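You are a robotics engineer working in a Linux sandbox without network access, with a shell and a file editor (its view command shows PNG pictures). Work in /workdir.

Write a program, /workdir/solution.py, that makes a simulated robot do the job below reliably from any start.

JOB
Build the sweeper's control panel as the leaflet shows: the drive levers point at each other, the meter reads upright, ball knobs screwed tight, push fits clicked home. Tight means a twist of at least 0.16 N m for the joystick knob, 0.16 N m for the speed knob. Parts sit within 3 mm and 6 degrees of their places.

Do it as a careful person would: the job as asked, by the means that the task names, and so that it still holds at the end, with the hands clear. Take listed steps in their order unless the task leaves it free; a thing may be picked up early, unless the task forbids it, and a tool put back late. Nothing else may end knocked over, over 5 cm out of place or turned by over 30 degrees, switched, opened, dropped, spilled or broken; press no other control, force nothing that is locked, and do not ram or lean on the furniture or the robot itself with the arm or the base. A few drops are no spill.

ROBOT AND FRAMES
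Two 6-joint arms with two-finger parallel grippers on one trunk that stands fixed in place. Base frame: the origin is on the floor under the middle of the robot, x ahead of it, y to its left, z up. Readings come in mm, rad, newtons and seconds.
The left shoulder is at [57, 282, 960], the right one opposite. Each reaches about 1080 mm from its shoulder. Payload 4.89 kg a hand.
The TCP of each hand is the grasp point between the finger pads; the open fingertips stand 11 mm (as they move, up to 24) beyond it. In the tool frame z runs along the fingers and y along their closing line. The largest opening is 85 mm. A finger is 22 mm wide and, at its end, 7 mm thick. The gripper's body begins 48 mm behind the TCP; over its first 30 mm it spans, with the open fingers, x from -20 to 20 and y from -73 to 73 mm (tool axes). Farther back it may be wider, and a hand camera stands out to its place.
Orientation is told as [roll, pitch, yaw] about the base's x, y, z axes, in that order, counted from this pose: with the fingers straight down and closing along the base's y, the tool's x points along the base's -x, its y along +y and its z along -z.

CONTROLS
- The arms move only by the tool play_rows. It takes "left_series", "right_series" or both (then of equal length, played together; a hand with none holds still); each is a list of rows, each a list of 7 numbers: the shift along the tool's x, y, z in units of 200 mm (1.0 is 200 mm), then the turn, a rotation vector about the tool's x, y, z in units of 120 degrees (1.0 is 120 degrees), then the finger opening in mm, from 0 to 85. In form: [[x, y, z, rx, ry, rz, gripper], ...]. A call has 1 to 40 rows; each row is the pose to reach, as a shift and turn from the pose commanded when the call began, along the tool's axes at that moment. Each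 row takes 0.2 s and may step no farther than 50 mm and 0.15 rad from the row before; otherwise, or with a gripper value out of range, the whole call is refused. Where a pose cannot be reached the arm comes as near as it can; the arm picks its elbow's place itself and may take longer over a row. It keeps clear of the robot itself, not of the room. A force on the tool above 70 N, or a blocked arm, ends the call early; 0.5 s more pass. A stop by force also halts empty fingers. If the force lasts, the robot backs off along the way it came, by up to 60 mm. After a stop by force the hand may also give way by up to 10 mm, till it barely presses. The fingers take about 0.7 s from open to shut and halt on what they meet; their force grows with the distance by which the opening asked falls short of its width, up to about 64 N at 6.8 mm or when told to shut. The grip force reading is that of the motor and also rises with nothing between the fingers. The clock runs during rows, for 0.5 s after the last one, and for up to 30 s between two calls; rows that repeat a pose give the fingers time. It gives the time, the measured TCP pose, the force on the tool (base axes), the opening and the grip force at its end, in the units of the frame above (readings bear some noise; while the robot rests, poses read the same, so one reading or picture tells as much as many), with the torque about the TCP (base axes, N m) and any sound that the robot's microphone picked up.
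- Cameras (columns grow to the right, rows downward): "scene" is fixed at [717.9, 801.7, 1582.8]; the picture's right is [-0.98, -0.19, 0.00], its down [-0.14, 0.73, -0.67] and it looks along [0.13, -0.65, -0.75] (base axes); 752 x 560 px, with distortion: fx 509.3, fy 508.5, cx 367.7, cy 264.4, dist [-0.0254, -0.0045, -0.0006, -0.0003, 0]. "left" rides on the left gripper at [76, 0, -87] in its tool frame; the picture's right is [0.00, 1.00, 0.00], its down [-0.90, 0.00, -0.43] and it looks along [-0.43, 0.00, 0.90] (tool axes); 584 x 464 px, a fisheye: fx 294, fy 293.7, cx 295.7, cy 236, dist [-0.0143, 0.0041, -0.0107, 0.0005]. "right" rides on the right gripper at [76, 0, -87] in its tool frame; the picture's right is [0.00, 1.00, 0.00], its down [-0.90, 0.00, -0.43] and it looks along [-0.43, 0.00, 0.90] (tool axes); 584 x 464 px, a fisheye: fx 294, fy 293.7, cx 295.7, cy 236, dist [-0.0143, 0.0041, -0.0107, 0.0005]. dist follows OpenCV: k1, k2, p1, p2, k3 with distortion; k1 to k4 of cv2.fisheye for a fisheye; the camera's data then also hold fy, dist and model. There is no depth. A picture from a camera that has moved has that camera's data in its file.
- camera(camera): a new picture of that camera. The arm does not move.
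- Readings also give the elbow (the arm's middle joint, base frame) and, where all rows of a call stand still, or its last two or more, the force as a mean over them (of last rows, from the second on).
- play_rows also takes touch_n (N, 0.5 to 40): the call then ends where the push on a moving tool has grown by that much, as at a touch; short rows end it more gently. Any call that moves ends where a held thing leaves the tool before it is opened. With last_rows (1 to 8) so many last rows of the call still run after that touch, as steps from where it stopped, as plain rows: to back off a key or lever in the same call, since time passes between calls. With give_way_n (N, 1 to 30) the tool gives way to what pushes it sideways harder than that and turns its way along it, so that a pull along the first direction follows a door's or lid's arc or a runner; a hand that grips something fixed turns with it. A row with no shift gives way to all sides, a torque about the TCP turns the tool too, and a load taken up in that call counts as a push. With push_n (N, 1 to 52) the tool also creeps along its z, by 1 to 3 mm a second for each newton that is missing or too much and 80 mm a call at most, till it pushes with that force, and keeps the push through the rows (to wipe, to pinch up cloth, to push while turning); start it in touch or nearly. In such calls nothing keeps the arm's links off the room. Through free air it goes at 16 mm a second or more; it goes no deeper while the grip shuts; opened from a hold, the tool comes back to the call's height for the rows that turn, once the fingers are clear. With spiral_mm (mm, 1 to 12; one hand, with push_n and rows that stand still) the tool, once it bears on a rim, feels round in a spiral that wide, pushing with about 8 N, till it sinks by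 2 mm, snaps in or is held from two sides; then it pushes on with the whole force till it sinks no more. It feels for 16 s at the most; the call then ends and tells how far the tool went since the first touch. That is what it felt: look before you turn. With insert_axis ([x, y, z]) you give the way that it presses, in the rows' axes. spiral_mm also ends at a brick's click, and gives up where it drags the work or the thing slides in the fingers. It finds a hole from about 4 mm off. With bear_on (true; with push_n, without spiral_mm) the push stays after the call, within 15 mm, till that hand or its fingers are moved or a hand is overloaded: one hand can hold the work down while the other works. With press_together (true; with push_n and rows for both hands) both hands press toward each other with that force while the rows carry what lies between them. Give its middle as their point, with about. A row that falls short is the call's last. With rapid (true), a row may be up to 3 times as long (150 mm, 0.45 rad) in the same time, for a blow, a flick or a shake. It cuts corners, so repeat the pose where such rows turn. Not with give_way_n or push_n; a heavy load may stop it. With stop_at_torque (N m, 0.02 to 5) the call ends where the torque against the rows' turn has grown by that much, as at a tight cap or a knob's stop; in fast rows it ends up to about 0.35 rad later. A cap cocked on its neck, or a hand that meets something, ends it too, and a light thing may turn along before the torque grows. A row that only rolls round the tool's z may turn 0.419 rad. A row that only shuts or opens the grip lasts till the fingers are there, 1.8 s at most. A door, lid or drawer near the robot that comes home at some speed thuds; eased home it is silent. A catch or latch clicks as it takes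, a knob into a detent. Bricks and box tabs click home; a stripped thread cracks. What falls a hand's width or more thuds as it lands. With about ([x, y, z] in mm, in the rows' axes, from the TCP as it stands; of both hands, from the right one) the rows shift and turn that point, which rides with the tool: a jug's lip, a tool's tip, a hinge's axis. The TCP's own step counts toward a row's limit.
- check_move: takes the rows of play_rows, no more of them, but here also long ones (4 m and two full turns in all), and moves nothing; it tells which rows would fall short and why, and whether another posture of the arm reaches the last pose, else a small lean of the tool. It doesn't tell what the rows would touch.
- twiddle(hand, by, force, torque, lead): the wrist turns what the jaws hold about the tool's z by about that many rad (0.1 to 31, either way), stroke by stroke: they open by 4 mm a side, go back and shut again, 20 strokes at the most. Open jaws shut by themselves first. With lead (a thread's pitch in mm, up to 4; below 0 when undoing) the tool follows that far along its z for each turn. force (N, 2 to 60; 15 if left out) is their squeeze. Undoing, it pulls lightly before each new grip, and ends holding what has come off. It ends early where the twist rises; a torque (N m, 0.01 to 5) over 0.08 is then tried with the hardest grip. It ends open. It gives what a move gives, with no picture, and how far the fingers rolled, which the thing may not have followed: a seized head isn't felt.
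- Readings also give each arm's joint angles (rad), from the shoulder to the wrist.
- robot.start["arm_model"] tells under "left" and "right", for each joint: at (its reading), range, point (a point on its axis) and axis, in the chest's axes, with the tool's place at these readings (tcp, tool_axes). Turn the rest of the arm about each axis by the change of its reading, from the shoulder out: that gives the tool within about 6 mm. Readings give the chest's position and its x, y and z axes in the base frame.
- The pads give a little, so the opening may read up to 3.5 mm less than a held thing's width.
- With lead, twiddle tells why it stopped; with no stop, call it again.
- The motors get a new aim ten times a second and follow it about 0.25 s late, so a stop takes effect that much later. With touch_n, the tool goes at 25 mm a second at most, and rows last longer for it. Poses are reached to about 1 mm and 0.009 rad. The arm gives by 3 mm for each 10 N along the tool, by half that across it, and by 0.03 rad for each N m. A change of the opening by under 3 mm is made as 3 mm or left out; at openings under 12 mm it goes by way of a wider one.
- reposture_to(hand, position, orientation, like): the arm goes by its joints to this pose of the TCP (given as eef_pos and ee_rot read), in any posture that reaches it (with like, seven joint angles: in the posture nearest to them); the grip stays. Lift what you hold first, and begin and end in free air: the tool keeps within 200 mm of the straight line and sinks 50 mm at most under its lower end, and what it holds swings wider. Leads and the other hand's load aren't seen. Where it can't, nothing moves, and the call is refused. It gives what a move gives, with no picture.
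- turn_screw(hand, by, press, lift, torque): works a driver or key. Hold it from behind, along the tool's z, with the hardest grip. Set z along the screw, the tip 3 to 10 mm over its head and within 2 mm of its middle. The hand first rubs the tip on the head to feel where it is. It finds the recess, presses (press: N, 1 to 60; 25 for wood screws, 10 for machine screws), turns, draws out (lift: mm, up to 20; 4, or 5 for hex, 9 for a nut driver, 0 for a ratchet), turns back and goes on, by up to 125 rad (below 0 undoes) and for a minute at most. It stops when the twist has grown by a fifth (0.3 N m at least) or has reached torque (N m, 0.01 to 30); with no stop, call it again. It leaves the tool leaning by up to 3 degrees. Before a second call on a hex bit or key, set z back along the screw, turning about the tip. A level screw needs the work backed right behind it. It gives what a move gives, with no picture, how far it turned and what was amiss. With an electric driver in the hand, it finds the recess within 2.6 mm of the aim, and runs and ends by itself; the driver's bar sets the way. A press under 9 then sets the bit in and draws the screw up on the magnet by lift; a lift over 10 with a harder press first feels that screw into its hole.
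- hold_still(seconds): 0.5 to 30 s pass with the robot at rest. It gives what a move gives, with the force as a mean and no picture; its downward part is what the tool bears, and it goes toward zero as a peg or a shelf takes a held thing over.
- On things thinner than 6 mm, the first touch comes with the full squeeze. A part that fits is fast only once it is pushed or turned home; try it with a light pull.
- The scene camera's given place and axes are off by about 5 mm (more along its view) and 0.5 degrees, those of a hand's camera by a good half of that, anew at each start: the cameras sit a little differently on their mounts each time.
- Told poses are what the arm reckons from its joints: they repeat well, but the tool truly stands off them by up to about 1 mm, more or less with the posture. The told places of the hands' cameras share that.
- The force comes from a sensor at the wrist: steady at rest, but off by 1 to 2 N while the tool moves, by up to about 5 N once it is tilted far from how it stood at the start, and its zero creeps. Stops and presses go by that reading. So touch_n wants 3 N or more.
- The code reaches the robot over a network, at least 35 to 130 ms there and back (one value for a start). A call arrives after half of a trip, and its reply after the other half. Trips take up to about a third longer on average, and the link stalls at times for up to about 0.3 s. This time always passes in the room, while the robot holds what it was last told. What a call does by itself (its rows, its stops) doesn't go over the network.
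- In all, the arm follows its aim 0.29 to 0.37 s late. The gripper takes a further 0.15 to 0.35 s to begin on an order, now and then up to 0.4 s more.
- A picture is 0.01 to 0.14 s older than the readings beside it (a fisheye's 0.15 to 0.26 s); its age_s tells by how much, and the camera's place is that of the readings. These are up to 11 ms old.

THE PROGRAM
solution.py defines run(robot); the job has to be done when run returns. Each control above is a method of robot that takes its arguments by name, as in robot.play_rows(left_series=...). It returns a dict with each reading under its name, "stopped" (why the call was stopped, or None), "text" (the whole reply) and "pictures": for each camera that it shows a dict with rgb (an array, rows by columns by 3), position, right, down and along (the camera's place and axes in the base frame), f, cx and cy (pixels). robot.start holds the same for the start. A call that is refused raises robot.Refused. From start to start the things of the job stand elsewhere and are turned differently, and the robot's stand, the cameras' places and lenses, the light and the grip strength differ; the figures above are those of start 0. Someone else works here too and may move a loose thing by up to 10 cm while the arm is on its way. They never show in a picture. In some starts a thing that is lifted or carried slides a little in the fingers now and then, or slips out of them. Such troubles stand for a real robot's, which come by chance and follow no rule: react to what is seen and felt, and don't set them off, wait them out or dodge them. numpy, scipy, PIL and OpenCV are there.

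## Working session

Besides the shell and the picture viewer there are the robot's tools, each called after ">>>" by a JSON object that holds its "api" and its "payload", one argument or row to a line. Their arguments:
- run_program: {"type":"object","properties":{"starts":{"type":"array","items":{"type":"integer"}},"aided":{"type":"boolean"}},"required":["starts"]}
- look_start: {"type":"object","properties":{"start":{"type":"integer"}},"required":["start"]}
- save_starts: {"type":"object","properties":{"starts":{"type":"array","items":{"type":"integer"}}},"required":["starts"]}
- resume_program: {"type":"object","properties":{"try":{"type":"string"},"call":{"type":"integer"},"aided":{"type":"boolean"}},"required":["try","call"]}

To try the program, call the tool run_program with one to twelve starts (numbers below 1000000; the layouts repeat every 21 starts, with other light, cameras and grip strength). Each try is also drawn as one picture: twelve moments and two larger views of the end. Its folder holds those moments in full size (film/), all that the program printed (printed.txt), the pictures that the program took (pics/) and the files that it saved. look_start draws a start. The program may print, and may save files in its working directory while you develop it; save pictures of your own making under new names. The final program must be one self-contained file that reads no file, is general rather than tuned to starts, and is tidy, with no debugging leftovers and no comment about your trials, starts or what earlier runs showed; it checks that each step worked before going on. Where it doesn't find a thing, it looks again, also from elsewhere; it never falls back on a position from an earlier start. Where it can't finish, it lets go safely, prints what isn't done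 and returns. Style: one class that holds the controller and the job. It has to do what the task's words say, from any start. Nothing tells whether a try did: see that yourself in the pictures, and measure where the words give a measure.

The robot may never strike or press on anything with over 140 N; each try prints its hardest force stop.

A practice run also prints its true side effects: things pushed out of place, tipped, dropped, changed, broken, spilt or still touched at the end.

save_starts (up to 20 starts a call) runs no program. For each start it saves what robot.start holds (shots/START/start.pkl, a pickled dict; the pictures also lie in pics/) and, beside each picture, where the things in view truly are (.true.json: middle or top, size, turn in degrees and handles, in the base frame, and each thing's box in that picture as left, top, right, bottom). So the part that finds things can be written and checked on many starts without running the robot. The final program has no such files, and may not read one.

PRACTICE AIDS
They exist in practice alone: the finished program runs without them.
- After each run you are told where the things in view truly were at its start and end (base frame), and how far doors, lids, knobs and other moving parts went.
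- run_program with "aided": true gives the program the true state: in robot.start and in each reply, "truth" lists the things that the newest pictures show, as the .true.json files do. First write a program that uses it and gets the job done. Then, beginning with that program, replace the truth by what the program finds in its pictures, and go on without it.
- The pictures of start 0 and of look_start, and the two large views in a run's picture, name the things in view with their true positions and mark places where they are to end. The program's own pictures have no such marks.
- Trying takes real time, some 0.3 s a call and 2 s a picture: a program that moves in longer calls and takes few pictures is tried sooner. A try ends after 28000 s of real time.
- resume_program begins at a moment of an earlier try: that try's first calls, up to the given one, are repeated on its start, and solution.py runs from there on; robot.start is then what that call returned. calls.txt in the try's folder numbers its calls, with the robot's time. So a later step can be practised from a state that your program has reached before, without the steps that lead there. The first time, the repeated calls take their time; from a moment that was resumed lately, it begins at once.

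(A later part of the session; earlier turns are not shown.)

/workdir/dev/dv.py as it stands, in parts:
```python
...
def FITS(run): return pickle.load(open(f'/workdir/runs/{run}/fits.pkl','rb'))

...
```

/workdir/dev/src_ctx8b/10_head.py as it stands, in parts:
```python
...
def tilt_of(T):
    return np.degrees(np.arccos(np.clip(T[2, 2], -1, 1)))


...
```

```bash
cd /workdir/dev; cat src/60_seeing.py
```

```text
    # ------------------------------------------------------------ seeing

    def look(self, hand):
        picture = self.robot.camera(camera=hand)["pictures"][hand]
        return make_view(picture, self.tool(hand), self.width(hand), self.mount[hand], self.white[hand])

    def look_from(self, hand, x, y, z, yaw=0.0, pitch=0.0):
        """Takes a picture with open fingers; y and yaw are counted toward the hand's own side."""
        self.travel(hand, self.within_reach(hand, tool_at((x, y * SIDE[hand], z), yaw * SIDE[hand], pitch)), 85)
        return self.look(hand)

    def viewpoints(self, hand, point, count=3, leans=(25, 35, 45, 55), distances=(230, 290, 360)):
        """Free poses from which a hand sees a point, from sides as different as can be had."""
        things, options, chosen = self.obstacles(hand), [], []
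        for heading, lean, distance in product(range(-135, 136, 15), leans, distances):
            T = gazing(point, heading, lean, distance)
            if self.reaches(hand, T, 10) and clearance(self.hand_spheres(hand, T, 85), things) > 20:
                cost = (lean - leans[0]) / 3 + (distance - distances[0]) / 6 + abs(heading) / 40
                options.append(Record(pose=T, sight=tool_at(point, heading, lean)[:3, 2], cost=cost, heading=heading))

        def merit(option):
            return min([np.degrees(np.arccos(min(1, option.sight @ other.sight))) for other in chosen] + [55]) - option.cost

        while options and len(chosen) < count:
            chosen.append(max(options, key=merit))
        return [option.pose for option in sorted(chosen, key=lambda option: option.heading)]

    def look_round(self, hand, point, **options):
        """Takes pictures of a point from several sides."""
        self.take_turn(hand)
        views = []
        for T in self.viewpoints(hand, point, **options):
            self.travel(hand, T, 85)
            views.append(self.look(hand))
        return views

    def find_panel(self, hand):
        """Finds the panel and, by turning over it, how the hand's camera sits."""
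        for x, y, z in (830, 150, 950), (760, 60, 1020), (860, 250, 1020):
            views = [self.look_from(hand, x, y, z)]
            rough = spot_panel(views[0])
            self.white[hand] = panel_colour(views[0], rough)
            balance(views[0], self.white[hand])
            if fit_mount(views, rough)[0].support > 0.6:
                self.panel[hand] = rough
                break
        else:
            raise Trouble("the panel is not to be seen")
        x, y = carry(rough, (-SIDE[hand] * 80, -10, 0))[:2] * (1, SIDE[hand])
        views += [self.look_from(hand, x - 20, y + 70, 950, -100), self.look_from(hand, x - 20, y + 70, 950, 90),
                  self.look_from(hand, x, y, 865)]
        fit, self.mount[hand] = fit_mount(views, rough)
        self.panel[hand] = fit.pose
        return views

    def blinds(self, hand, views, part, T=None):
        """For each view what could be taken for a part, or hide it at a pose; without one, wherever it lies."""
        things = [(PANEL_STEMS, self.panel[hand]), (PANEL_TOP, self.panel[hand]),
                  *((other.kind.body, self.pose_now(other)) for other in self.parts
                    if other is not part and other.state != "lost")]
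        colours = {*part.kind.body.colours}
        colours |= {mark for mark, colour in (("hole", "black"), ("label", "white")) if colour in colours}

        def counts(view, piece, X):
            if piece.colour in (*colours, "hole", "label", "grey") or T is None:
                return piece.colour in colours or piece.colour not in ("hole", "label", "grey")
            eye, middle = carry(inverse(X), [view.pose[:3, 3], carry(T, part.kind.body.middle)])
            return np.linalg.norm(piece.points - eye, axis=1).min() < np.linalg.norm(middle - eye)

        return [hidden_by(view, things, partial(counts, view)) for view in views]

    def pose_now(self, part):
        return self.tool(part.hand) @ part.in_hand if part.state == "held" else part.pose

    def middle_of(self, part):
        return carry(self.pose_now(part), part.kind.body.middle)

    @staticmethod
    def sightings(views, kind, low, high, count=4):
        """Where parts of a kind stand on the bench between two corners, each with its merit."""
        body, found = sunk(kind.body, kind.hidden), []
        yaws = np.radians(np.arange(-180, 0, 15)) if kind.fold and kind.name != "lock" else [-np.pi / 2]
        for rough in candidates(views, body, BENCH_Z + kind.foot, kind.level, yaws, low, high, count):
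            fit = fit_pose(views, body, rough, freedoms(4, 4, tip=3 * (kind.foot > 0), yaw=6 * (len(yaws) > 1)))
            merit = fit.support * min(1, fit.seen / 25) * min(1, 0.45 + agreement(views, body, fit.pose))
            found.append(Record(kind=kind, pose=fit.pose, merit=merit))
        return found

    @staticmethod
    def spot_rack(hand, views, members):
        """The pose of the rack on a hand's side, or None, by what stands in it: pairs of a kind and a pose in the rack."""
        low, high = np.sort([(600, SIDE[hand] * -60), (1350, SIDE[hand] * 800)], axis=0)
        first, yaws = members[0][0], np.radians(np.arange(-135, -44, 3))
        whole = sunk(group([(kind.body, T) for kind, T in members]), 42)
        alike = group([(kind.body, T) for kind, T in members if kind is first])
        fits = [fit_pose(views, whole, rough, freedoms(6, 6, yaw=3), (12, 6, 3, 2), spacing=6.0)
                for rough in candidates(views, alike, BENCH_Z, first.level + first.foot, yaws, low, high, 4)]
        best = max(fits, key=lambda fit: fit.support * fit.seen, default=None)
        return None if best is None or best.support < 0.45 else best.pose

    def find_rack(self, hand, views):
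        """Enters the rack on a hand's side and what stands in it; tells whether the pictures show it."""
        pose = self.spot_rack(hand, views, RACKS[hand].members)
        if pose is not None:
            self.fixtures[hand] = RACKS[hand].body, pose
            self.parts += [new_part(kind, pose @ T, hand) for kind, T in RACKS[hand].members]
        return pose is not None

    def follow_rack(self, hand):
        """Looks whether a rack has been moved, and if so enters that for all that stands in it."""
        body, before = self.fixtures[hand]
        own = [part for part in self.parts if part.rack == hand]
        inside = [part for part in own if in_slot(part)]
        views = self.look_round(hand, np.mean([self.middle_of(part) for part in inside], axis=0), **RACK_ROUND)
        others = [(part.kind.body, part.pose) for part in self.parts if part.state != "lost" and not (part.rack == hand and in_slot(part))]
        views = [Record(**{**vars(view), "blind": hidden_by(view, others)}) for view in views]
        now = self.spot_rack(hand, views, [(part.kind, inverse(before) @ part.pose) for part in inside]) if views else None
        if now is None or max(gap(before, now)) < 4:
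            return False
        self.fixtures[hand], move = (body, now), now @ inverse(before)
        for part in own:
            part.slot = move @ part.slot
        for part in inside:
            part.pose, part.state = move @ part.pose, "ready"
        return True

    def missing(self):
        """The kinds of loose parts that have not been found, once for each part."""
        names = [step.kind.name for step in LEAFLET]
        for part in self.parts:
            names.remove(part.kind.name)
        return [KINDS[name] for name in names if name not in ("lever", "rest", "bar")]

    def find_loose(self, views):
        """Enters the missing parts that these pictures show; views has a list of them for each hand."""
        kinds, found = {kind.name: kind for kind in self.missing()}.values(), []
        for hand, some in views.items():
            things = [(PANEL_BOX, self.panel[hand])] + [(part.kind.body, self.pose_now(part)) for part in self.parts]
            masked = [Record(**{**vars(view), "blind": hidden_by(view, things)}) for view in some]
            low, high = np.sort([(580, SIDE[hand] * -100), (1150, SIDE[hand] * 720)], axis=0)
            found += [sighting for kind in kinds for sighting in self.sightings(masked, kind, low, high)]
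        for sighting in sorted(found, key=lambda sighting: -sighting.merit):
            taken = any(gap(sighting.pose, part.pose)[0] < 22 for part in self.parts)
            if sighting.merit > 0.45 and not taken and any(kind is sighting.kind for kind in self.missing()):
                self.parts.append(new_part(sighting.kind, sighting.pose))
                self.note_block(self.parts[-1])

    def note_block(self, part):
        """A key that stands upright on the bench stands in its block."""
        if part.kind.name == "key" and tilt_of(part.pose) < 12 and part.pose[2, 3] < BENCH_Z + 12:
            self.fixtures["key"] = KEY_BLOCK, upright(*part.pose[:2, 3], BENCH_Z, yaw_of(part.pose))
            part.slot = part.pose

    def survey(self):
        """Finds the panel, the racks and the loose parts."""
        views = {}
        for hand in HANDS:
            self.take_turn(hand)
            views[hand] = self.find_panel(hand)[:1]
            for spots in RACK_LOOKS[hand]:
                views[hand] += [self.look_from(hand, *spot) for spot in spots]
                if self.find_rack(hand, views[hand]):
                    break
            views[hand] = views[hand][1:] + [self.look_from(hand, *spot) for spot in BENCH_LOOKS[hand]]
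        self.find_loose(views)
        for kind in self.missing():
            self.parts.append(new_part(kind, upright(*SEARCH_SPOTS[0])))
            self.parts[-1].state = "lost"

    def find_lying(self, hand, views, part, step, point, reach):
        """The best fit of a part that may lie in any way within reach of a point, also in its slot or its place."""
        kind, panel, boxes = part.kind, self.panel[hand], self.boxes(hand)
        body = among(shining(kind.body), boxes)
        ground = relief(boxes, [(*carry(panel, (x, y, 0))[:2], radius) for x, y, radius in HOLES])
        rate_points, rate_poses = rater(views, self.blinds(hand, views, part), body, boxes, ground)
        low, high = np.maximum(point[:2] - reach, BENCH_CORNERS[0]), np.minimum(point[:2] + reach, BENCH_CORNERS[1])
        guesses = [(T, freedoms(1, 1, 4, 3, 4), 1.1) for T in [part.slot] * (kind.hidden > 0) + [
            shifted(T, UP * rise) for T in spun(panel @ step.place, 8 if kind.name == "meter" else 1)
            for rise in (0, step.depth / 2)] if gap(T, frame(point))[0] < reach + 100]
        for poses in (poses for seed in range(3 if kind.large else 1)
                      for poses in search(body, rate_points, rate_poses, ground, low, high, seed)):
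            guesses += [(T, freedoms(3, 3, 3, 8, 8), 1.0) for T in poses]
            guesses += [(resting_near(carry(poses[0], body.middle), lie, rate_poses, relief(boxes)),
                         freedoms(3, 3, 0.3, 1, 8), 1.2) for lie in lies(body)[:1 if kind.ball else None]]
        fits, reaches = [], (16, 12, 8) * kind.large + (6, 4, 3, 2)
        for T, freedom, odds in guesses:
            blinds = self.blinds(hand, views, part, T)
            fit = fit_pose(views, body, T, freedom, reaches, blinds, spacing=3 + 3 * kind.large)
            colour = agreement(views, body, fit.pose, blinds)
            fit.merit = odds * fit.support * (0.3 + 0.7 * colour) * min(1, fit.seen / (35 + 0.45 * body.size))
            afloat = clearance(as_spheres(carry(fit.pose, body.skin)), self.obstacles(hand, part)) > 9
            if afloat or not (kind.large or NEAR_X[0] < carry(fit.pose, body.middle)[0] < NEAR_X[1]):
                fit.merit /= 2
            fits.append(fit)
        return max(fits, key=lambda fit: fit.merit)

    def seek(self, part, step):
        """Looks for a part where it was last, and then all over the bench."""
        kind, best, last = part.kind, Record(merit=0.0), self.middle_of(part)
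        if part.rack and in_slot(part) and self.follow_rack(part.rack):
            return
        last[2] = min(last[2], PANEL_Z)
        for point in [last, *sorted(np.array(SEARCH_SPOTS, float), key=lambda spot: np.linalg.norm(spot - last))]:
            hand = self.hands_for(point)[0]
            views = self.look_round(hand, point)
            if len(views) < 2:
                continue
            fit = self.find_lying(hand, views, part, step, point, 160 + kind.body.size / 2)
            if fit.merit > 0.15 and (fit.merit < 0.6 or not kind.large):
                point = carry(fit.pose, kind.body.middle)
                hand, part.pose, part.state = self.hands_for(point)[0], fit.pose, "unsure"
                views = self.look_round(hand, point, **({} if kind.large else CLOSE_LOOKS)) or views
                fit = self.find_lying(hand, views, part, step, point, 15 + kind.body.size / 2)
            if kind.ball:
                fit.pose = turned_to_hole(views, kind, carry(fit.pose, UP * kind.level))
            best = max(best, fit, key=lambda found: found.merit)
            if best.merit > (0.55 if kind.large else 0.38):
                break
        if best.merit < 0.2:
            part.state, part.setbacks = "lost", part.setbacks + TRIES // 2
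            raise Trouble("it is not to be found")
        if kind.name == "seal" and tilt_of(best.pose) > 120:
            best.pose = best.pose @ frame(UP * kind.body.high[2], FINGERS_DOWN)
        part.pose, part.state = best.pose, "ready"
        self.note_block(part)

    def measure(self, hand, part, views):
        """Fits a part whose pose is roughly known to the pictures."""
        kind, standing = part.kind, tilt_of(part.pose) < 12
        body = among(kind.body if standing else shining(kind.body), self.boxes(hand))
        blinds = self.blinds(hand, views, part, part.pose)
        freedom = freedoms(3, 3, tip=2 * (kind.foot > 0 and standing), yaw=4 * (kind.fold > 0 or not standing))
        pivot = carry(part.pose, (0, 0, kind.hidden) if standing else kind.body.middle)
        fit = fit_pose(views, body, part.pose, freedom, (10, 5, 3, 2), blinds, pivot)
        if kind.name == "meter" and standing:
            fit = fit_pose(views, body, turned_to_mark(views[-1], fit.pose), freedom, (5, 3, 2), blinds, pivot)
        if kind.name == "lock" and standing:
            fit.pose = turned_to_slot(views[-1], fit.pose)
        fit.agreement = agreement(views, body, fit.pose, blinds)
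        return fit

    def measure_in_hand(self, hand, views):
        """Fits the held part to pictures; it may have slid in the fingers or turned between them."""
        part, R = self.held[hand], self.tool(hand)[:3, :3]
        T = self.pose_now(part)
        pivot, blinds = carry(T, part.hold.point), self.blinds(hand, views, part, T)
        spin = T[:3, 0] if part.kind.name in ("rest", "bar") else T[:3, 2] * 2 * (part.kind.fold > 0)

        def guess(slid, tipped, shifts, turns, reach, doubt):
            freedom = np.block([[R * shifts, np.zeros((3, 4))], [np.zeros((3, 3)), R * turns, spin[:, None]]])
            start = nudged(T, np.r_[-slid * (UP - R[:, 1] * R[2, 1]), tipped * R[:, 1]], pivot)
            found = fit_pose(views, part.kind.body, start, freedom, (reach, reach // 2, 3, 2), blinds, pivot)
            found.merit, found.moved = found.support - doubt * (1 if found.seen > 25 else 9), doubt > 0
            return found

        firm, loose = ((1.5, 0.7, 1.0), (0.5, 1.0, 0.5), 10), ((4, 0.5, 4), (0.5, 8, 0.5), 20)
        fits = [guess(0, 0, *firm, 0), guess(4.5, 0, *firm, 0.12), guess(9, 0, *firm, 0.18), guess(0, 0, *loose, 0.3)]
        if len(views) > 1:
            fits += [guess(slid, tipped, (4, 1, 4), (2, 6, 2), 10, 0.01) for slid in (0, 8, 16) for tipped in range(-24, 25, 8)]
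        fit = max(fits, key=lambda found: found.merit)
        if part.kind.name == "lock" and R[:, 2] @ T[:3, 2] < -0.9:
            fit.pose = turned_to_slot(views[0], fit.pose)
        return fit

    def side_views(self, hand):
        """A picture of what a hand holds, taken by the other hand if that has room for it."""
        other, point = OTHER[hand], self.middle_of(self.held[hand])
        mine = self.hand_spheres(hand, self.tool(hand), self.width(hand))
        for lean, heading, distance in product((60, 50), (50, 65, 80), (360, 430)):
            T = gazing(point, SIDE[hand] * heading, lean, distance)
            spheres = self.hand_spheres(other, T, 85)
            apart = np.linalg.norm(spheres[:, None, :3] - mine[:, :3], axis=2) - spheres[:, 3:] - mine[:, 3]
            if self.reaches(other, T, 10) and apart.min() > 70 and clearance(spheres, self.obstacles(other)) > 20:
                self.travel(other, T, 85)
                view = self.look(other)
                self.park(other)
                view.pose = self.panel[hand] @ inverse(self.panel[other]) @ view.pose
                for hull in gripper_hulls(self.width(hand)):
                    draw_hull(view.blind, view, carry(self.tool(hand), hull))
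                view.blind = cv2.dilate(view.blind, np.ones((5, 5), np.uint8))
                return [view]
        return []

    def measure_panel(self, hand, view, near):
        """Fits the panel to a picture; the result is at its best near the given point."""
        things = [(PANEL_STEMS, self.panel[hand])] + [(part.kind.body, self.pose_now(part)) for part in self.parts
                                                      if part.state != "lost"]
        return fit_pose([view], PANEL_TOP, self.panel[hand], freedoms(1.5, 1.5, yaw=0.3), (5, 3, 2),
                        [hidden_by(view, things)], near, 4.0)

    def drift(self, hand, view, near):
        """The small move that takes a place on the panel to where a picture shows it."""
        fit = self.measure_panel(hand, view, near)
        return fit.pose @ inverse(self.panel[hand]) if fit.support > 0.4 else np.eye(4)
```

```bash
cd /workdir/dev; cat src/70_job.py
```

```text
    # ------------------------------------------------------------ handling

    def park(self, hand):
        T = tool_at((540, 520 * SIDE[hand], 1050))
        if gap(self.tool(hand), T)[0] > 20:
            self.travel(hand, T, 85)

    def take_turn(self, hand):
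        """Gets the other hand out of the way."""
        self.park(OTHER[hand])

    @staticmethod
    def hands_for(point):
        return HANDS if point[1] > 0 else HANDS[::-1]

    def pick_up(self, part, step, just_found):
        """Takes a part by a hold that suits where it goes; returns the plan."""
        for _ in range(3):
            plan = self.plan_for(part, step)
            hand, hold = plan.hand, plan.hold
            standoff = self.standoff(part.kind, hold)
            self.take_turn(hand)
            part.shunned.append(part.pose @ hold.pose)
            self.travel(hand, backed(part.pose @ hold.pose, standoff), hold.width + PICK_SLACK)
            fit = self.measure(hand, part, [self.look(hand)])
            if fit.support < (0.25 if fit.agreement > 0.85 else 0.4):
                if fit.seen > 15 and (fit.agreement < 0.25 or not just_found):
                    raise Trouble("it is not where it was")
                fit.pose = part.pose
            part.shunned.pop()
            distance, angle = gap(fit.pose, part.pose)
            part.pose = fit.pose
            if distance < 6 and angle < 10 and self.reaches(hand, part.pose @ hold.pose, 0):
                break
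        if in_slot(part):
            part.slot = part.pose
        T, rise, squash = part.pose @ hold.pose, self.way_out(part), 6 * part.kind.soft
        part.shunned.append(T)
        self.settle(hand, backed(T, standoff), 1.5)
        if not self.slide(hand, T):
            raise Trouble("the fingers met something on their way to it")
        self.settle(hand, T, 0.8)
        self.grip(hand, hold.width - 9 - squash)
        if not self.gripping(hand) or not -6 - 1.5 * squash < self.width(hand) - hold.width < 3.5:
            raise Trouble(f"the fingers closed to {self.width(hand):.0f} mm on it")
        part.shunned.pop()
        part.hand, part.hold, self.held[hand] = hand, hold, part
        part.state, part.in_hand = "held", inverse(self.tool(hand)) @ part.pose
        part.in_hand[1, 3] -= carry(part.in_hand, hold.point)[1]
        plan.stuck = not any(self.slide(hand, shifted(T, UP * rise), 20.0) for _ in range(2))
        return plan

    def let_go(self, hand, state):
        part = self.held[hand]
        part.pose, part.state, self.held[hand] = self.pose_now(part), state, None
        self.grip(hand, part.hold.width + DROP_SLACK)
        self.withdraw(hand, self.standoff(part.kind, part.hold))

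    def withdraw(self, hand, distance):
        self.slide(hand, self.within_reach(hand, backed(self.tool(hand), distance)), 12.0)

    def lower(self, hand, distance, touch):
        self.slide(hand, shifted(self.tool(hand), -UP * distance), touch)

    def hover(self, hand, spot):
        """The tool pose in which the held part hangs over a place."""
        part = self.held[hand]
        return shifted(spot.pose, UP * (spot.depth + 12 + 8 * part.kind.large)) @ inverse(part.in_hand)

    def aim(self, hand, spot, doubtful):
        """Brings the held part over a place and looks at both; returns the place as seen from there."""
        part = self.held[hand]
        self.travel(hand, self.within_reach(hand, self.hover(hand, spot)))
        views = [self.look(hand)]
        fit = self.measure_in_hand(hand, views)
        if part.kind.large and spot.depth and (doubtful or fit.moved or fit.support < 0.75):
            fit = self.measure_in_hand(hand, views + self.side_views(hand))
        if fit.support > 0.4 and not part.kind.soft:
            part.in_hand = inverse(self.tool(hand)) @ fit.pose
        if spot.final:
            return Record(**{**vars(spot), "pose": self.drift(hand, views[0], spot.pose[:3, 3]) @ spot.pose})
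        return spot

    def insert(self, hand, spot):
        """Lowers the held part into a place, feeling for it where it bears on a rim; tells whether it went in."""
        part = self.held[hand]

        def short():
            return self.pose_now(part)[2, 3] - spot.pose[2, 3] - spot.rest

        enough = min((spot.depth - spot.rest) / 2, 6 + spot.free) if spot.depth else 12
        T = spot.pose @ inverse(part.in_hand)
        self.follow(hand, [shifted(T, UP * (spot.depth + 6))])
        self.slide(hand, shifted(T, UP * (spot.rest - 6)), 5.0 if spot.depth else 3.5)
        spirals = 0
        while short() > enough:
            before = short()
            self.lower(hand, before + 6, 9.0)
            if short() > max(before - 1.5, enough):
                if spirals == 2:
                    return False
                spirals += 1
                self.play(hand, [self.tool(hand)] * 3, push_n=10, spiral_mm=2 + 2 * spirals,
                          insert_axis=[float(x) for x in -self.tool(hand)[2, :3]])
        if spot.depth or short() > 2:
            self.lower(hand, short() + 6, 8.0 if spot.depth else 3.5)
        return True

    def put(self, hand, spot, doubtful=False):
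        """Brings the held part into a place and keeps hold of it; returns the place as it was seen."""
        for attempt in range(3):
            seen = self.aim(hand, spot, doubtful or attempt > 0)
            if self.insert(hand, seen):
                return seen
            self.slide(hand, self.hover(hand, seen), 20.0)
        raise Trouble("it does not go in")

    def set_aside(self, hand):
        """Sets the held part down on the bench, or back into its block, and lets go of it."""
        part = self.held[hand]
        hold, twist = Record(**{**vars(part.hold), "pose": inverse(part.in_hand)}), self.twist_at(hand, self.tool(hand))
        spots = self.free_spots(part)
        for places in (self.slots(part) if part.kind.hidden else [], self.stands(part), self.lays(part, spots, hold),
                       self.lays(part, spots)):
            spot = self.choose_place(hand, part, part.hold, places, np.degrees(twist))[1]
            if spot is not None:
                if self.insert(hand, self.aim(hand, spot, True)):
                    self.let_go(hand, "unsure")
                    return
                self.slide(hand, self.hover(hand, spot), 20.0)

    def release(self, hand):
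        """Lowers the held part till it bears on something, and lets go of it."""
        part = self.held[hand]
        self.lower(hand, carry(self.pose_now(part), part.kind.body.points)[:, 2].min() - BENCH_Z + 4, 4.0)
        self.let_go(hand, "unsure")

    def back_off(self, hand):
        if self.opening[hand] < 85:
            self.grip(hand, max(self.opening[hand], self.width(hand) + DROP_SLACK * self.gripping(hand)))
            self.withdraw(hand, 35)

    def clear_up(self):
        """After a trouble, sets down what is held and draws the hands back."""
        for hand in HANDS:
            for action in self.set_aside, self.release:
                if self.held[hand] is not None:
                    self.attempt(action, hand)
            self.attempt(self.back_off, hand)

    def attempt(self, action, *arguments):
        """Runs an action; returns what kept it from its end, or None."""
        try:
            action(*arguments)
        except (Trouble, self.robot.Refused, ValueError, IndexError) as trouble:
            return trouble
        return None

    # ------------------------------------------------------------ fitting

    def press_on(self, part):
        """Presses a part home with the fingertips; tells whether it clicked."""
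        for hand, press in product(self.hands_for(part.pose[:3, 3]), sorted(part.kind.presses, key=lambda press: press.cost)):
            T = part.pose @ press.pose
            if (all(self.reaches(hand, shifted(T, UP * z)) for z in (-16, 20))
                    and abs(self.twist_at(hand, T)) < 1.7
                    and clearance(self.hand_spheres(hand, T, press.width), self.obstacles(hand, part)) > 3):
                self.take_turn(hand)
                self.travel(hand, shifted(T, UP * 20))
                self.grip(hand, press.width)
                self.slide(hand, shifted(T, -UP * 6), 4.0)
                clicked = self.push(hand, 52, 8.0)
                self.slide(hand, shifted(T, UP * 25), 12.0)
                return clicked
        return False

    def screw_tight(self, hand):
        """Turns a knob down its thread till the twist has risen; tells whether it has."""
        for _ in range(5):
            stopped = self.call("twiddle", hand=hand, by=31, force=25, torque=KNOB_TWIST, lead=1.25)["stopped"]
            if stopped:
                return "torque asked for" in stopped
        return False

    def fasten(self, hand, step):
        """Screws or pushes the held part home; tells whether that worked."""
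        if step.fastening == "screw":
            return self.screw_tight(hand)
        if step.fastening == "click":
            return self.push(hand, 46, 1.0)
        if not step.free:
            self.push(hand, 12, 8.0)
        return True

    def inspect(self, hand, part, view):
        """Fits a part that should sit at its place to a picture."""
        body = among(part.kind.body, self.boxes(hand))
        fit = fit_pose([view], body, part.pose, freedoms(1, 1, 4, 1, 2 * (part.kind.fold > 0)), (10, 5, 3, 2),
                       self.blinds(hand, [view], part, part.pose))
        fit.pose = inverse(self.drift(hand, view, part.pose[:3, 3])) @ fit.pose
        return fit

    def sits(self, hand, T, step, slack=0.0):
        """Whether a pose is that of a step's place."""
        for goal in self.goals(hand, step):
            off = inverse(goal.pose) @ T
            turned = gap(goal.pose, T)[1] if step.kind.fold else tilt_of(off)
            if np.hypot(*off[:2, 3]) < 3 + slack and abs(off[2, 3]) < 3 + slack and turned < 5 + slack:
                return True
        return False

    def install(self, part, step, plan):
        """Puts the held part into its place, makes it fast and checks that."""
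        hand = plan.hand
        if plan.stuck:
            spot = min(self.goals(hand, step), key=lambda goal: gap(goal.pose, part.pose)[1])
        else:
            spot = self.put(hand, plan.place, tilt_of(part.pose) > 6)
        fast = self.fasten(hand, step)
        self.let_go(hand, "ready")
        part.pose = spot.pose
        if step.fastening != "click" or not self.clicked():
            fit = self.inspect(hand, part, self.look(hand))
            if (step.fastening != "click" or part.kind.large) and (
                    fit.support < 0.5 or not self.sits(hand, fit.pose, step, 0.5 if fast else 4)):
                raise Trouble("it does not sit in its place")
        if not (self.press_on(part) if step.fastening == "click" and not self.clicked() else fast or self.clicked()):
            raise Trouble("it is not fast")
        part.state = "fitted"

    def advance(self, part, step):
        """Takes a part up once, and fits it or leaves it in a better pose for that."""
        unsure = part.state != "ready"
        if unsure:
            self.seek(part, step)
            if step.fastening == "plain" and self.sits(self.hands_for(part.pose[:3, 3])[0], part.pose, step, -0.5):
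                part.state = "fitted"
                return
        plan = self.pick_up(part, step, unsure)
        if plan.stuck and not self.sits(plan.hand, part.pose, step, step.depth):
            part.shunned.append(part.pose @ plan.hold.pose)
            self.let_go(plan.hand, "unsure")
            raise Trouble("it is stuck")
        if plan.place.final or plan.stuck:
            self.install(part, step, plan)
        else:
            seen = self.put(plan.hand, plan.place, True)
            self.let_go(plan.hand, "ready" if tilt_of(seen.pose) < 5 else "lost")
            part.pose = seen.pose

    def do_step(self, step):
        """Does one step of the leaflet, taking a part up again as often as that needs."""
        self.sounds, trouble = "", None
        free = [part for part in self.parts if part.kind is step.kind and part.state != "fitted"]
        if not free:
            raise Trouble("it is not to be found")
        free.sort(key=lambda part: part.slot[0, 3])
        for _ in range(TRIES):
            part = min(free, key=lambda part: part.setbacks // 3)
            if part.setbacks >= TRIES:
                break
            trouble = self.attempt(self.advance, part, step)
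            if trouble is not None:
                print(f"{step.name}: {trouble}")
                self.clear_up()
                part.setbacks += 1
                if part.state == "ready":
                    part.state = "unsure"
                if step.fastening == "click" and self.clicked():
                    part.state, part.pose = "fitted", self.panel[HANDS[0]] @ step.place
            if part.state == "fitted":
                part.step = step
                return
        raise Trouble(trouble or "it does not come into a pose to be fitted from")

    def review(self):
        """Looks at the seals again, which only lie in their places, and fits anew what has been moved."""
        for part in [part for part in self.parts if part.kind.name == "seal"]:
            hand = self.hands_for(part.pose[:3, 3])[0]
            views = self.look_round(hand, self.middle_of(part), count=2, leans=(15, 25, 35), distances=(200, 260, 320))
            fit = max((self.inspect(hand, part, view) for view in views), key=lambda fit: fit.support * fit.seen)
            if fit.support < 0.5 or not self.sits(hand, fit.pose, part.step, -0.8):
                part.state = "unsure"
                self.do_step(part.step)

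    def clicked(self):
        return "snap" in self.sounds

    def build(self):
        """Does the whole job, as far as it goes, and leaves the hands clear."""
        left = list(LEAFLET)
        trouble = self.attempt(self.survey)
        while left and trouble is None:
            trouble = self.attempt(self.do_step, left[0])
            if trouble is None and left.pop(0).name in REVIEW_AFTER:
                trouble = self.attempt(self.review)
        for hand in HANDS:
            self.attempt(self.park, hand)
        undone = [step.name for step in LEAFLET if not any(part.step is step and part.state == "fitted" for part in self.parts)]
        print(f"Not done: {', '.join(undone)} ({trouble})" if undone else "The panel is built.")


def run(robot):
    PanelBuilder(robot).build()
```

```bash
cd /workdir/dev; cat t50.py t51.py t49.py t38.py; cat ed.py lg.sh; cat mock.py; ls ../runs | tail -20
```

```text
from dv import *
def load_case(run,i):
    f0=[f for f in FITS(run) if f[0]=='lying'][i]; _,name,ns,T,(point,reach,sn,slot)=f0
    b=rebuild(run,ns[0]); st=[s for s in LEAFLET if s.name==sn][0]
    part=min([p for p in b.parts if p.kind.name==name and p.state!='fitted'],key=lambda p:np.linalg.norm(p.pose[:2,3]-point[:2])); part.slot=slot
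    part.pose=T; part.state='ready'; return b,part,st
if __name__=='__main__':
    b,part,st=load_case('021_start23',2); h='right'
    for hold in b.pinches(part):
        T=part.pose@hold.pose
        if hold.width<30 and hold.pose[2,2]<-0.3:
            o=[]
            for g in b.goals(h,st)+b.slots(part):
                G=g.pose@hold.pose; o.append(f'{b.twist_if_reached(h,G,g.depth+12) is not None:d} {b.room_to_grip(h,part,hold,g.pose,DROP_SLACK):.1f}')
            print(round(180-tilt_of(T)),hold.width,f'c{hold.cost:.0f}',b.twist_if_reached(h,T,10) is not None,f'{b.room_to_grip(h,part,hold,part.pose,PICK_SLACK):.1f}',b.suits(part.kind,hold),o)
from t50 import *
import cProfile,pstats
b,part,st=load_case('021_start24',15)
cProfile.run('p=b.plan_for(part,st)','/tmp/prof'); pstats.Stats('/tmp/prof').sort_stats('cumtime').print_stats(16)
print(len(b.pinches(part)))
# plan chains for recorded seeks: run:index
from t38 import *
import t44
def one(a):
    run,i=a; f0=[f for f in FITS(run) if f[0]=='lying'][i]; _,name,ns,T,(point,reach,sn,slot)=f0
    b=rebuild(run,ns[0]); vs=[VV(run,n) for n in ns]; st=[s for s in LEAFLET if s.name==sn][0]
    part=min([p for p in b.parts if p.kind.name==name and p.state!='fitted'],key=lambda p:np.linalg.norm(p.pose[:2,3]-point[:2])); part.slot=slot; part.state='lost'
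    if name=='lock': T=b.find_lying(vs[0].hand,vs,part,st,point,reach).pose
    part.pose=T; part.state='ready'
    return f'{run}:{i} {name} {carry(T,part.kind.body.middle).round()} t{tilt_of(T):.0f}'+chain_of(b,part,st)
if __name__=='__main__':
    cv2.setNumThreads(1); A=[]
    for a in sys.argv[1:]:
        r,ii=a.split(':'); A+=[(r.replace('_','_start'),int(i)) for i in ii.split(',')]
    with mp.Pool(2) as P: print('\n'.join(P.map(one,A,1)))
from t33 import *
def chain_of(b,part,st):
    o=''
    for k in range(4):
        t=time.time()
        try: p=b.plan_for(part,st)
        except Trouble as e: return o+f' NONE {time.time()-t:.0f}s'
        A,B=part.pose@p.hold.pose,p.place.pose@p.hold.pose; std=any(p.hold is h for h in part.kind.holds)
        kind='goal' if p.place.final else 'lay' if tilt_of(p.place.pose)>5 else 'slot' if p.place.depth else 'stand'
        o+=f' {kind}{"" if std else "*"}({p.hand[0]} {180-tilt_of(A):.0f}>{180-tilt_of(B):.0f} c{p.cost:.0f})'+(f'{time.time()-t:.0f}s' if time.time()-t>10 else '')
        if p.place.final: return o
        part.pose=p.place.pose
    return o+' LOOP'
def plan(i):
    c,vs,b,part,st=setup(i)
    if i not in DONE: return f'{i} -'
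    b.parts=[q for q in b.parts if q is part or not any(q.pose is DONE.get(j) for j in range(len(C)))]
    part.pose=DONE[i]; part.state='ready'
    if c.name=='seal' and tilt_of(part.pose)>120: part.pose=part.pose@frame(UP*10.5,FINGERS_DOWN)
    return f'{i} {c.name} t{tilt_of(part.pose):.0f}'+chain_of(b,part,st)
if __name__=='__main__':
    ids=list(map(int,sys.argv[1:])) or range(len(C)); cv2.setNumThreads(1)
    with mp.Pool(2) as P: print(' | '.join(P.map(plan,ids,1)))
def sub(f,a,b):
    f='/workdir/dev/'+('src/' if f[0].isdigit() else '')+f; s=open(f).read(); assert s.count(a)==1,(f,a,s.count(a)); open(f,'w').write(s.replace(a,b))
#!/bin/bash
# lg.sh run 'step name'
awk -v s="== $2" 'index($0,"== ")==1{p=(index($0,s)==1)} p' /workdir/runs/$1/log.txt | sed -e 's/row [0-9]* (\(left\|right\)): //; s/the \(left\|right\) went/went/' | cut -c1-${3:-170}
import sys,os,pickle,time
os.makedirs('/tmp/mock',exist_ok=True); os.chdir('/tmp/mock'); sys.path.insert(0,'/workdir/dev')
exec(open('/workdir/solution.py').read())
import dv
TR=pickle.load(open('/workdir/dev/truth21.pkl','rb'))
class Fake:
    class Refused(Exception): pass
    def __init__(s):
        s.start=dict(dv._st); s.st={k:v for k,v in s.start.items() if k not in('pictures','arm_model')}; s.st['text']=''; s.b=None; s.plan=None
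    def camera(s,camera):
        p=dict(dv._st['pictures'][camera]); T=s.b.tool(camera)@dv.MOUNT
        p.update(position=T[:3,3],right=T[:3,0],down=T[:3,1],along=T[:3,2]); return dict(pictures={camera:p})
    def twiddle(s,**a): return dict(s.st,stopped='the twist at the wrist rose to the torque asked for',text='')
    def play_rows(s,**a):
        h='left' if 'left_series' in a else 'right'; rows=np.array(a[h+'_series']); b=s.b; stopped=None; text=''
        assert len(rows)<=40; prev=np.eye(4); T0=b.tool(h)
        for r in rows:
            S=frame(r[:3]*200,turn(r[3:6]*np.radians(120))); d,an=gap(prev,S); assert d<=50 and an<=8.59,(d,an); prev=S
        T=T0@S; part=b.held[h]; s.st['time']+=0.2*len(rows)+.6
        if part is not None and b.goal is not None and 'touch_n' in a:
            z=(T@part.in_hand)[2,3]-b.goal[2,3]-s.plan.place.rest
            if z<0: T=shifted(T,-UP*z); stopped='touch'
        if part is not None and len(rows)==4 and part.kind.name not in('outlet','bar') or len(rows)==4 and part is None: text='heard: snap'
        s.st[h+'_eef_pos']=T[:3,3]; s.st[h+'_ee_rot']=Rotation.from_matrix(T[:3,:3]@FINGERS_DOWN).as_euler('xyz')
        w=rows[-1,6]; g=0
        if part is not None and w<part.hold.width+5: w,g=part.hold.width,30
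        elif part is not None: pass
        elif s.plan is not None and w<s.plan.hold.width-1 and not b.goal is not None: w,g=s.plan.hold.width,30
        s.st[h+'_gripper_width']=w; s.st[h+'_grip_force']=g
        return dict(s.st,stopped=stopped,text=text)
    def step(s): return [q for q in LEAFLET if q.name==s.b.tag][0]
class Mock(Dev):
    def __init__(b,robot): super().__init__(robot); robot.b=b
    def survey(b):
        T=TR[N]; p=[t for t in T if t['name']=='control panel'][0]; P=upright(*p['centre'][:2],790,np.radians(p['yaw'])); b.panel={h:P for h in HANDS}
        for t in T:
            if t['name'] in dv.NAMES:
                k,X=dv.true_pose(t)
                b.parts.append(new_part(KINDS[k],X if KINDS[k].fold else upright(*X[:3,3])))
        for i,k in enumerate(b.missing()): b.parts.append(new_part(k,upright(650+75*i,-640,750,-1.3)))
        for h,k in zip(HANDS,('lever','bar')):
            X=min([q.pose for q in b.parts if q.kind.name==k],key=lambda X:X[0,3]); b.fixtures[h]=RACKS[h].body,upright(*X[:2,3],750,yaw_of(X))
        K=[q.pose for q in b.parts if q.kind.name=='key'][0]; b.fixtures['key']=KEY_BLOCK,upright(*K[:2,3],750,yaw_of(K))
    def plan_for(b,*a,**k): b.robot.plan=super().plan_for(*a,**k); return b.robot.plan
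    def measure(b,hand,part,views):
        f=super().measure(hand,part,views); f.pose=part.pose; f.support=.9; return f
    def measure_in_hand(b,hand,view):
        f=super().measure_in_hand(hand,view); f.pose=b.pose_now(b.held[hand]); return f
    def inspect(b,hand,part,view):
        f=super().inspect(hand,part,view); f.pose=part.pose; f.support=.9; return f
    def measure_panel(b,hand,view,near):
        f=super().measure_panel(hand,view,near); f.pose=b.panel[hand]; f.support=.9; return f
Dev=Mock
for N in map(int,sys.argv[1:]):
    t=time.time(); r=Fake(); run(r); print(N,'sim',round(r.st['time']),'cpu',round(time.time()-t),flush=True)
019_start43
019_start44
019_start45
020_start51
020_start53
020_start55
020_start56
021_start21
021_start22
021_start23
021_start24
022_start0
023_start25
023_start26
023_start27
023_start28
023_start29
023_start30
023_start31
023_start32
```

```bash
cd /workdir/dev; export OMP_NUM_THREADS=1 OPENBLAS_NUM_THREADS=1; ./lg.sh 023_start25 'outlet cover' 200 | head -40; cat > t52.py <<'E'
from t50 import *
L=[f for f in FITS('023_start25') if f[0]=='lying']
print([(i,f[1],round(tilt_of(f[3]))) for i,f in enumerate(L)])
L=[f for f in FITS('023_start31') if f[0]=='lying']
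print([(i,f[1],round(tilt_of(f[3]))) for i,f in enumerate(L)])
L=[f for f in FITS('023_start30') if f[0]=='lying']
print([(i,f[1],round(tilt_of(f[3]))) for i,f in enumerate(L)])
E
python t52.py
```

```text
== outlet cover 217 510
 plan right part [757.9 -415.6 750 -90 0 ] tool [757.9 -415.6 784.2] z [0 0 -10] w30 pt(0, 0, 18) -> GOAL [739.6 117.9 790 -53.3 0 ] depth 9 cost 1 cpu 0.1
 measure v48 d=[-0 0.1 0 0 0 0 ] n63 s 0.77 a 0.99 
 [224 525s] play [755 -339.1 885.9] F [-0.1 0.3 -0.1] w 46.0 g 0.2 heard: thud
 TROUBLE advance Trouble('it slipped out of the fingers')
 seek 226
 lying v[49, 50, 51] at [755.1 -339 790 ] reach 175: [735.3 -523.6 750 -49.6 0.1] mid [735.3 -523.6 759.5] merit 0.55 s 0.56 n62 cpu 13
 lying v[52, 53, 54, 55] at [735.3 -523.6 759.5] reach 30: [736.6 -529.5 769.5 -130.2 179.8] mid [736.6 -529.5 760 ] merit 0.49 s 0.49 n321 cpu 14
 found [736.6 -529.5 769.5 -130.2 179.8]
 TROUBLE advance Trouble('no hold suits it as it lies')
 seek 241
 lying v[56, 57, 58] at [736.6 -529.5 760 ] reach 175: [736.2 -528.9 769.2 1 179.8] mid [736.2 -528.9 759.7] merit 0.55 s 0.55 n187 cpu 15
 lying v[59, 60, 61, 62] at [736.2 -528.9 759.7] reach 30: [736.7 -528.7 770.7 -118.2 177.9] mid [736.9 -529.1 761.3] merit 0.49 s 0.58 n327 cpu 14
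 found [736.7 -528.7 770.7 -118.2 177.9]
 plan right part [736.7 -528.7 770.7 -118.2 177.9] tool [729.3 -530.4 778 ] z [6.3 1.4 -7.7] w30 pt(0, 0, 14) -> via [680 -439.7 769.5 -133.8 177.9] depth 0.0 cost 53 cpu 10.8
 measure v63 d=[1.3 1.8 -0 -0 0 0 ] n37 s 0.65 a 0.62 
 inhand v64 d=[-0.6 -0.8 -1.3 -0.2 0.1 -0 ] n69 s 0.44 w 29.6 tilt 40 views 1
 [269 699s] play touch=3.5 [-0 -0.3 -2.5 0.1 -0 -0.1] F [-0.5 -0.2 1.4] w 29.6 g 41.1 touch
 [270 700s] play touch=3.5 [0.1 -0.3 -2.5 0.1 -0 -0.1] F [0 -0.6 1.9] w 29.6 g 41.0 touch
 seek 272
 lying v[65, 66, 67] at [680 -440 760] reach 175: [680.9 -440.3 769.2 -39.6 179.9] mid [680.9 -440.3 759.7] merit 0.66 s 0.63 n183 cpu 11
 lying v[68, 69, 70, 71] at [680.9 -440.3 759.7] reach 30: [681.1 -440.4 769.6 -57.7 179.7] mid [681.1 -440.4 760.1] merit 0.56 s 0.55 n327 cpu 12
 found [681.1 -440.4 769.6 -57.7 179.7]
 plan right part [681.1 -440.4 769.6 -57.7 179.7] tool [688.5 -442.4 776.9] z [-6.2 1.7 -7.7] w30 pt(0, 0, 14) -> via [680 -440 769.1 -50.8 179.7] depth 0.0 cost 46 cpu 28.8
 measure v72 d=[-0.6 -0.5 0 -0 0 0.4] n97 s 0.62 a 0.85 
 inhand v73 d=[-0.3 0.2 0 0.1 0.1 0 ] n93 s 0.49 w 29.2 tilt 40 views 1
 [297 797s] play touch=3.5 [-0.3 0.3 -0.4 0 0.1 0.3] F [-0.2 2.3 1.2] w 29.2 g 41.1 touch
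 seek 299
 lying v[74, 75, 76] at [680 -440 759.6] reach 175: [680 -440.3 769.2 -40 179.9] mid [680 -440.3 759.7] merit 0.64 s 0.62 n186 cpu 12
 lying v[77, 78, 79, 80] at [680 -440.3 759.7] reach 30: [679.8 -440.4 769.5 -61.3 179.7] mid [679.9 -440.5 760 ] merit 0.58 s 0.56 n329 cpu 13
 found [679.8 -440.4 769.5 -61.3 179.7]
 plan right part [679.8 -440.4 769.5 -61.3 179.7] tool [687.3 -442.4 776.9] z [-6.2 1.7 -7.7] w30 pt(0, 0, 14) -> via [680 -440 769.1 -65.9 179.7] depth 0.0 cost 46 cpu 31.1
 measure v81 d=[-0.5 0 -0 0 -0 -0.1] n97 s 0.65 a 0.86 
 inhand v82 d=[0.4 0.1 0.1 0.1 0.1 -0 ] n92 s 0.54 w 29.6 tilt 40 views 1
 [326 897s] play touch=3.5 [0.1 -0.1 -0.6 -0.1 -0.3 0 ] F [-0.5 2.1 1.2] w 29.6 g 40.8 touch
 seek 328
 lying v[83, 84, 85] at [680 -440 759.6] reach 175: [680.2 -440.2 769.2 -40.2 179.9] mid [680.2 -440.2 759.7] merit 0.65 s 0.62 n189 cpu 11
 lying v[86, 87, 88, 89] at [680.2 -440.2 759.7] reach 30: [680.3 -440.4 769.6 -39 179.8] mid [680.3 -440.4 760.1] merit 0.54 s 0.54 n327 cpu 11
 found [680.3 -440.4 769.6 -39 179.8]
 plan right part [680.3 -440.4 769.6 -39 179.8] tool [687.7 -442.4 776.9] z [-6.2 1.7 -7.7] w30 pt(0, 0, 14) -> via [680 -440 769 -34.3 179.8] depth 0.0 cost 46 cpu 27.7
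[(0, 'light', 84), (1, 'light', 83), (2, 'horn', 42), (3, 'horn', 40), (4, 'cover', 0), (5, 'cover', 180), (6, 'cover', 180), (7, 'cover', 178), (8, 'cover', 180), (9, 'cover', 180), (10, 'cover', 180), (11, 'cover', 180), (12, 'cover', 180), (13, 'cover', 180), (14, 'cover', 180), (15, 'cover', 180), (16, 'cover', 180), (17, 'cover', 180), (18, 'cover', 180), (19, 'cover', 180), (20, 'cover', 180)]
[(0, 'lock', 49), (1, 'lock', 46), (2, 'key', 90), (3, 'key', 90), (4, 'key', 90), (5, 'key', 90), (6, 'seal', 0), (7, 'seal', 180), (8, 'brake', 89), (9, 'brake', 89), (10, 'brake', 89), (11, 'brake', 89), (12, 'broom', 180), (13, 'broom', 180), (14, 'broom', 179), (15, 'broom', 180), (16, 'broom', 179), (17, 'broom', 179), (18, 'broom', 180), (19, 'broom', 179), (20, 'broom', 180), (21, 'broom', 180), (22, 'broom', 90), (23, 'broom', 90)]
[(0, 'cover', 1), (1, 'cover', 1), (2, 'boot', 120), (3, 'boot', 119), (4, 'boot', 126), (5, 'boot', 123), (6, 'boot', 126), (7, 'boot', 124), (8, 'boot', 120), (9, 'boot', 119), (10, 'boot', 120), (11, 'boot', 119), (12, 'boot', 121), (13, 'boot', 119), (14, 'boot', 121), (15, 'boot', 119), (16, 'boot', 0), (17, 'boot', 1), (18, 'boot', 0), (19, 'boot', 0)]
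```

```bash
cd /workdir/dev; ./lg.sh 023_start30 'joystick boot' 230 | grep -v lying | head -60; grep -h -B2 -A2 "closed to 44" ../runs/023_start28/log.txt | cut -c1-220
```

```text
== joystick boot 195 417
 plan right part [814.8 -535.7 750 -90 0 ] tool [814.8 -535.7 771.8] z [0 0 -10] w54 pt(0, 0, 4.5) -> GOAL [825 -214.9 790 -71.8 0 ] depth 98 cost 13 cpu 1.5
 measure v40 d=[-0.2 0.7 0 0 0 0 ] n132 s 0.72 a 1.00 
 [203 438s] play [820.2 -374.5 942.7] F [0.5 0.3 0.2] w 67.2 g 0.0 heard: thud
 TROUBLE advance Trouble('it slipped out of the fingers')
 seek 205
 found [792.6 -404.2 778.3 -179.4 119 ]
 plan right part [792.6 -404.2 778.3 -179.4 119 ] tool [792.4 -400.6 786.7] z [0.8 -0.1 -10 ] w54 pt(0, 0, 4) -> via [698.3 -404.1 777 -102.7 90 ] depth 0.0 cost 8 cpu 15.3
 measure v48 d=[-0.2 -0.1 -0 0.1 -0.3 0.2] n107 s 0.75 a 0.99 
 [228 534s] play [792.2 -400.3 787.7] F [-0.8 0.3 2 ] w 42.0 g 15.2 the held thing left the tool
 inhand v49 d=[0.7 0.2 0.4 0.1 0.2 0 ] n81 s 0.45 w 41.6 tilt 29 views 1
 [233 542s] play touch=3.5 [0.1 0.1 -0.1 -0.2 0.2 -0.4] F [-0.5 1.1 1.1] w 41.6 g 13.5 touch
 seek 235
 found [681.3 -401.6 779 -90.2 122.7]
 plan right part [681.3 -401.6 779 -90.2 122.7] tool [678 -400.7 787.2] z [-0 -0.2 -10 ] w54 pt(0, 0, 4) -> via [698.7 -402.1 776.9 -96.3 90 ] depth 0.0 cost 3 cpu 12.2
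 measure v57 d=[-0.3 -0.1 -0 -0 0 -0 ] n101 s 0.65 a 1.00 
 [255 631s] play touch=20 [678.7 -400 796.9] F [0.1 0.6 1.3] w 44.5 g 25.5 the held thing left the tool
 [257 634s] play [686.9 -401.1 817.5] F [0 0.4 0.3] w 41.2 g 0.1 the held thing left the tool
 TROUBLE advance Trouble('it slipped out of the fingers')
 seek 259
 found [688.5 -403.6 779.2 -90.8 123.5]
 plan right part [688.5 -403.6 779.2 -90.8 123.5] tool [685.3 -402.7 787.3] z [-0 -0.1 -10 ] w54 pt(0, 0, 4) -> via [698.7 -402.2 776.9 -96.8 90 ] depth 0.0 cost 3 cpu 10.5
 measure v65 d=[-0.6 -0.3 -0.1 -0 0 -0 ] n104 s 0.75 a 1.00 
 inhand v66 d=[1.8 -4.8 -0.9 0.1 0 -0 ] n77 s 0.53 w 41.2 tilt 33 views 1 MOVED
 [283 719s] play touch=3.5 [0 0.7 -0.6 0 -0.3 -0 ] F [0.6 0.8 1.1] w 41.2 g 9.1 touch
 seek 285
 found [684.7 -400.6 777.9 -84.8 118.6]
 plan right part [684.7 -400.6 777.9 -84.8 118.6] tool [681.3 -399.5 786.3] z [-0.1 -0.7 -10 ] w54 pt(0, 0, 4) -> via [698.8 -401 777 -93.2 90 ] depth 0.0 cost 3 cpu 10.6
 measure v74 d=[-0 -0.1 -0.2 0.2 -0.6 0.3] n102 s 0.74 a 0.99 
 inhand v75 d=[-0.1 0.4 1.5 0.1 0 0 ] n77 s 0.20 w 40.0 tilt 28 views 1
 [309 808s] play [-3.8 8.1 -0.5 -0.1 -0.5 -0.1] F [1.3 0 1.6] w 41.6 g 9.4 the held thing left the tool
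 TROUBLE advance Trouble('the right arm did not get through: stopped in row 2 (right hand): the held thing left the tool; the commanded pose is now the measured one')
 inhand v76 d=[0.3 -0.1 1.5 0.6 0.4 -0 ] n80 s 0.26 w 40.8 tilt 28 views 1
 [313 812s] play touch=3.5 [-3.6 7.1 -0.6 -0 0.1 -0 ] F [0.3 1.1 -0.2] w 40.8 g 10.4 touch
 [314 813s] play touch=3.5 [-3.5 6.8 -0.6 -0 0.1 -0.1] F [0.2 0.9 1 ] w 40.8 g 10.9 touch
 seek 318
 found [694.6 -400.3 778 -81.4 118.7]
 plan right part [694.6 -400.3 778 -81.4 118.7] tool [691.2 -399.2 786.4] z [-0.1 -0.9 -10 ] w54 pt(0, 0, 4) -> via [698.8 -400.5 777 -91.5 90 ] depth 0.0 cost 3 cpu 8.5
 measure v84 d=[-0.2 -0.2 -0.3 0.1 -0.3 0.2] n106 s 0.75 a 1.00 
 inhand v85 d=[-0.2 0.3 1.3 0.1 0 -0 ] n73 s 0.24 w 36.4 tilt 29 views 1
 [342 905s] play touch=3.5 [-2.4 4.7 -0.4 0.2 0.3 0.2] F [1 1.1 0.7] w 40.4 g 13.1 touch
 [343 906s] play touch=3.5 [-2.5 4.8 -0.5 0.2 0.3 0.2] F [0.7 0 1.2] w 38.7 g 16.7 touch
 seek 345
 found [698.1 -400.2 778.2 -80.1 118.9]
 plan right part [698.1 -400.2 778.2 -80.1 118.9] tool [694.7 -399 786.5] z [-0.1 -1 -9.9] w54 pt(0, 0, 4) -> via [698.8 -400.2 777.1 -90.8 90 ] depth 0.0 cost 3 cpu 6.4
 measure v93 d=[-0.2 -0.1 -0.1 -0.1 0.3 -0.2] n105 s 0.76 a 0.99 
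 [367 988s] play [694.5 -398.5 787.3] F [0.6 0.2 0.9] w 41.2 g 18.6 the held thing left the tool
 [369 992s] play [699.3 -400 799.2] F [0.8 0.2 0 ] w 48.0 g 20.1 the held thing left the tool
 TROUBLE advance Trouble('the right arm did not get through: stopped in row 7 (right hand): the held thing left the tool; the commanded pose is now the measured one')
 inhand v94 d=[-0.1 -0.1 0.2 0.1 0 0 ] n85 s 0.22 w 41.6 tilt 29 views 1
 [373 997s] play touch=3.5 [-4.7 7.2 -1.1 -0.1 -0 -0.3] F [0.6 1.1 -0.6] w 40.8 g 10.5 touch
 [374 999s] play touch=3.5 [-2 4.5 0.2 -0.4 -0.1 0.1] F [1 0.6 0.2] w 40.8 g 10.7 touch
 seek 378
 found [698.9 -400.3 778.2 -79.3 119 ]
 plan right part [698.9 -400.3 778.2 -79.3 119 ] tool [695.5 -399.2 786.5] z [-0.1 -1.1 -9.9] w54 pt(0, 0, 4) -> via [698.8 -400.1 777.1 -90.4 90 ] depth 0.0 cost 3 cpu 6.8
 measure v102 d=[-0.2 -0.1 -0.1 -0 0.1 -0.1] n105 s 0.78 a 1.00 
 [398 1084s] play [696 -399.1 786.4] F [0 0.1 0.8] w 49.1 g 1.9 the held thing left the tool
 TROUBLE advance Trouble('the fingers closed to 49 mm on it')
 seek 400
 found [752.2 -406 750.8 -91.8 0.5]
 plan right part [837.4 -566.6 750 -90 0 ] tool [837.4 -566.6 771.8] z [0 0 -10] w54 pt(0, 0, 4.5) -> GOAL [823.5 -194.6 790 -67.1 0 ] depth 98 cost 13 cpu 1.3
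 measure v41 d=[0 0.9 0 0 0 0 ] n126 s 0.75 a 1.00 
 TROUBLE advance Trouble('the fingers closed to 44 mm on it')
 seek 193
 lying v[42, 43, 44] at [838.3 -566.6 768.8] reach 187: [832.9 -561.8 750.5 -100.4 0.5] mid [832.9 -561.9 769.3] merit 0.99 s 0.83 n291 cpu 9
```

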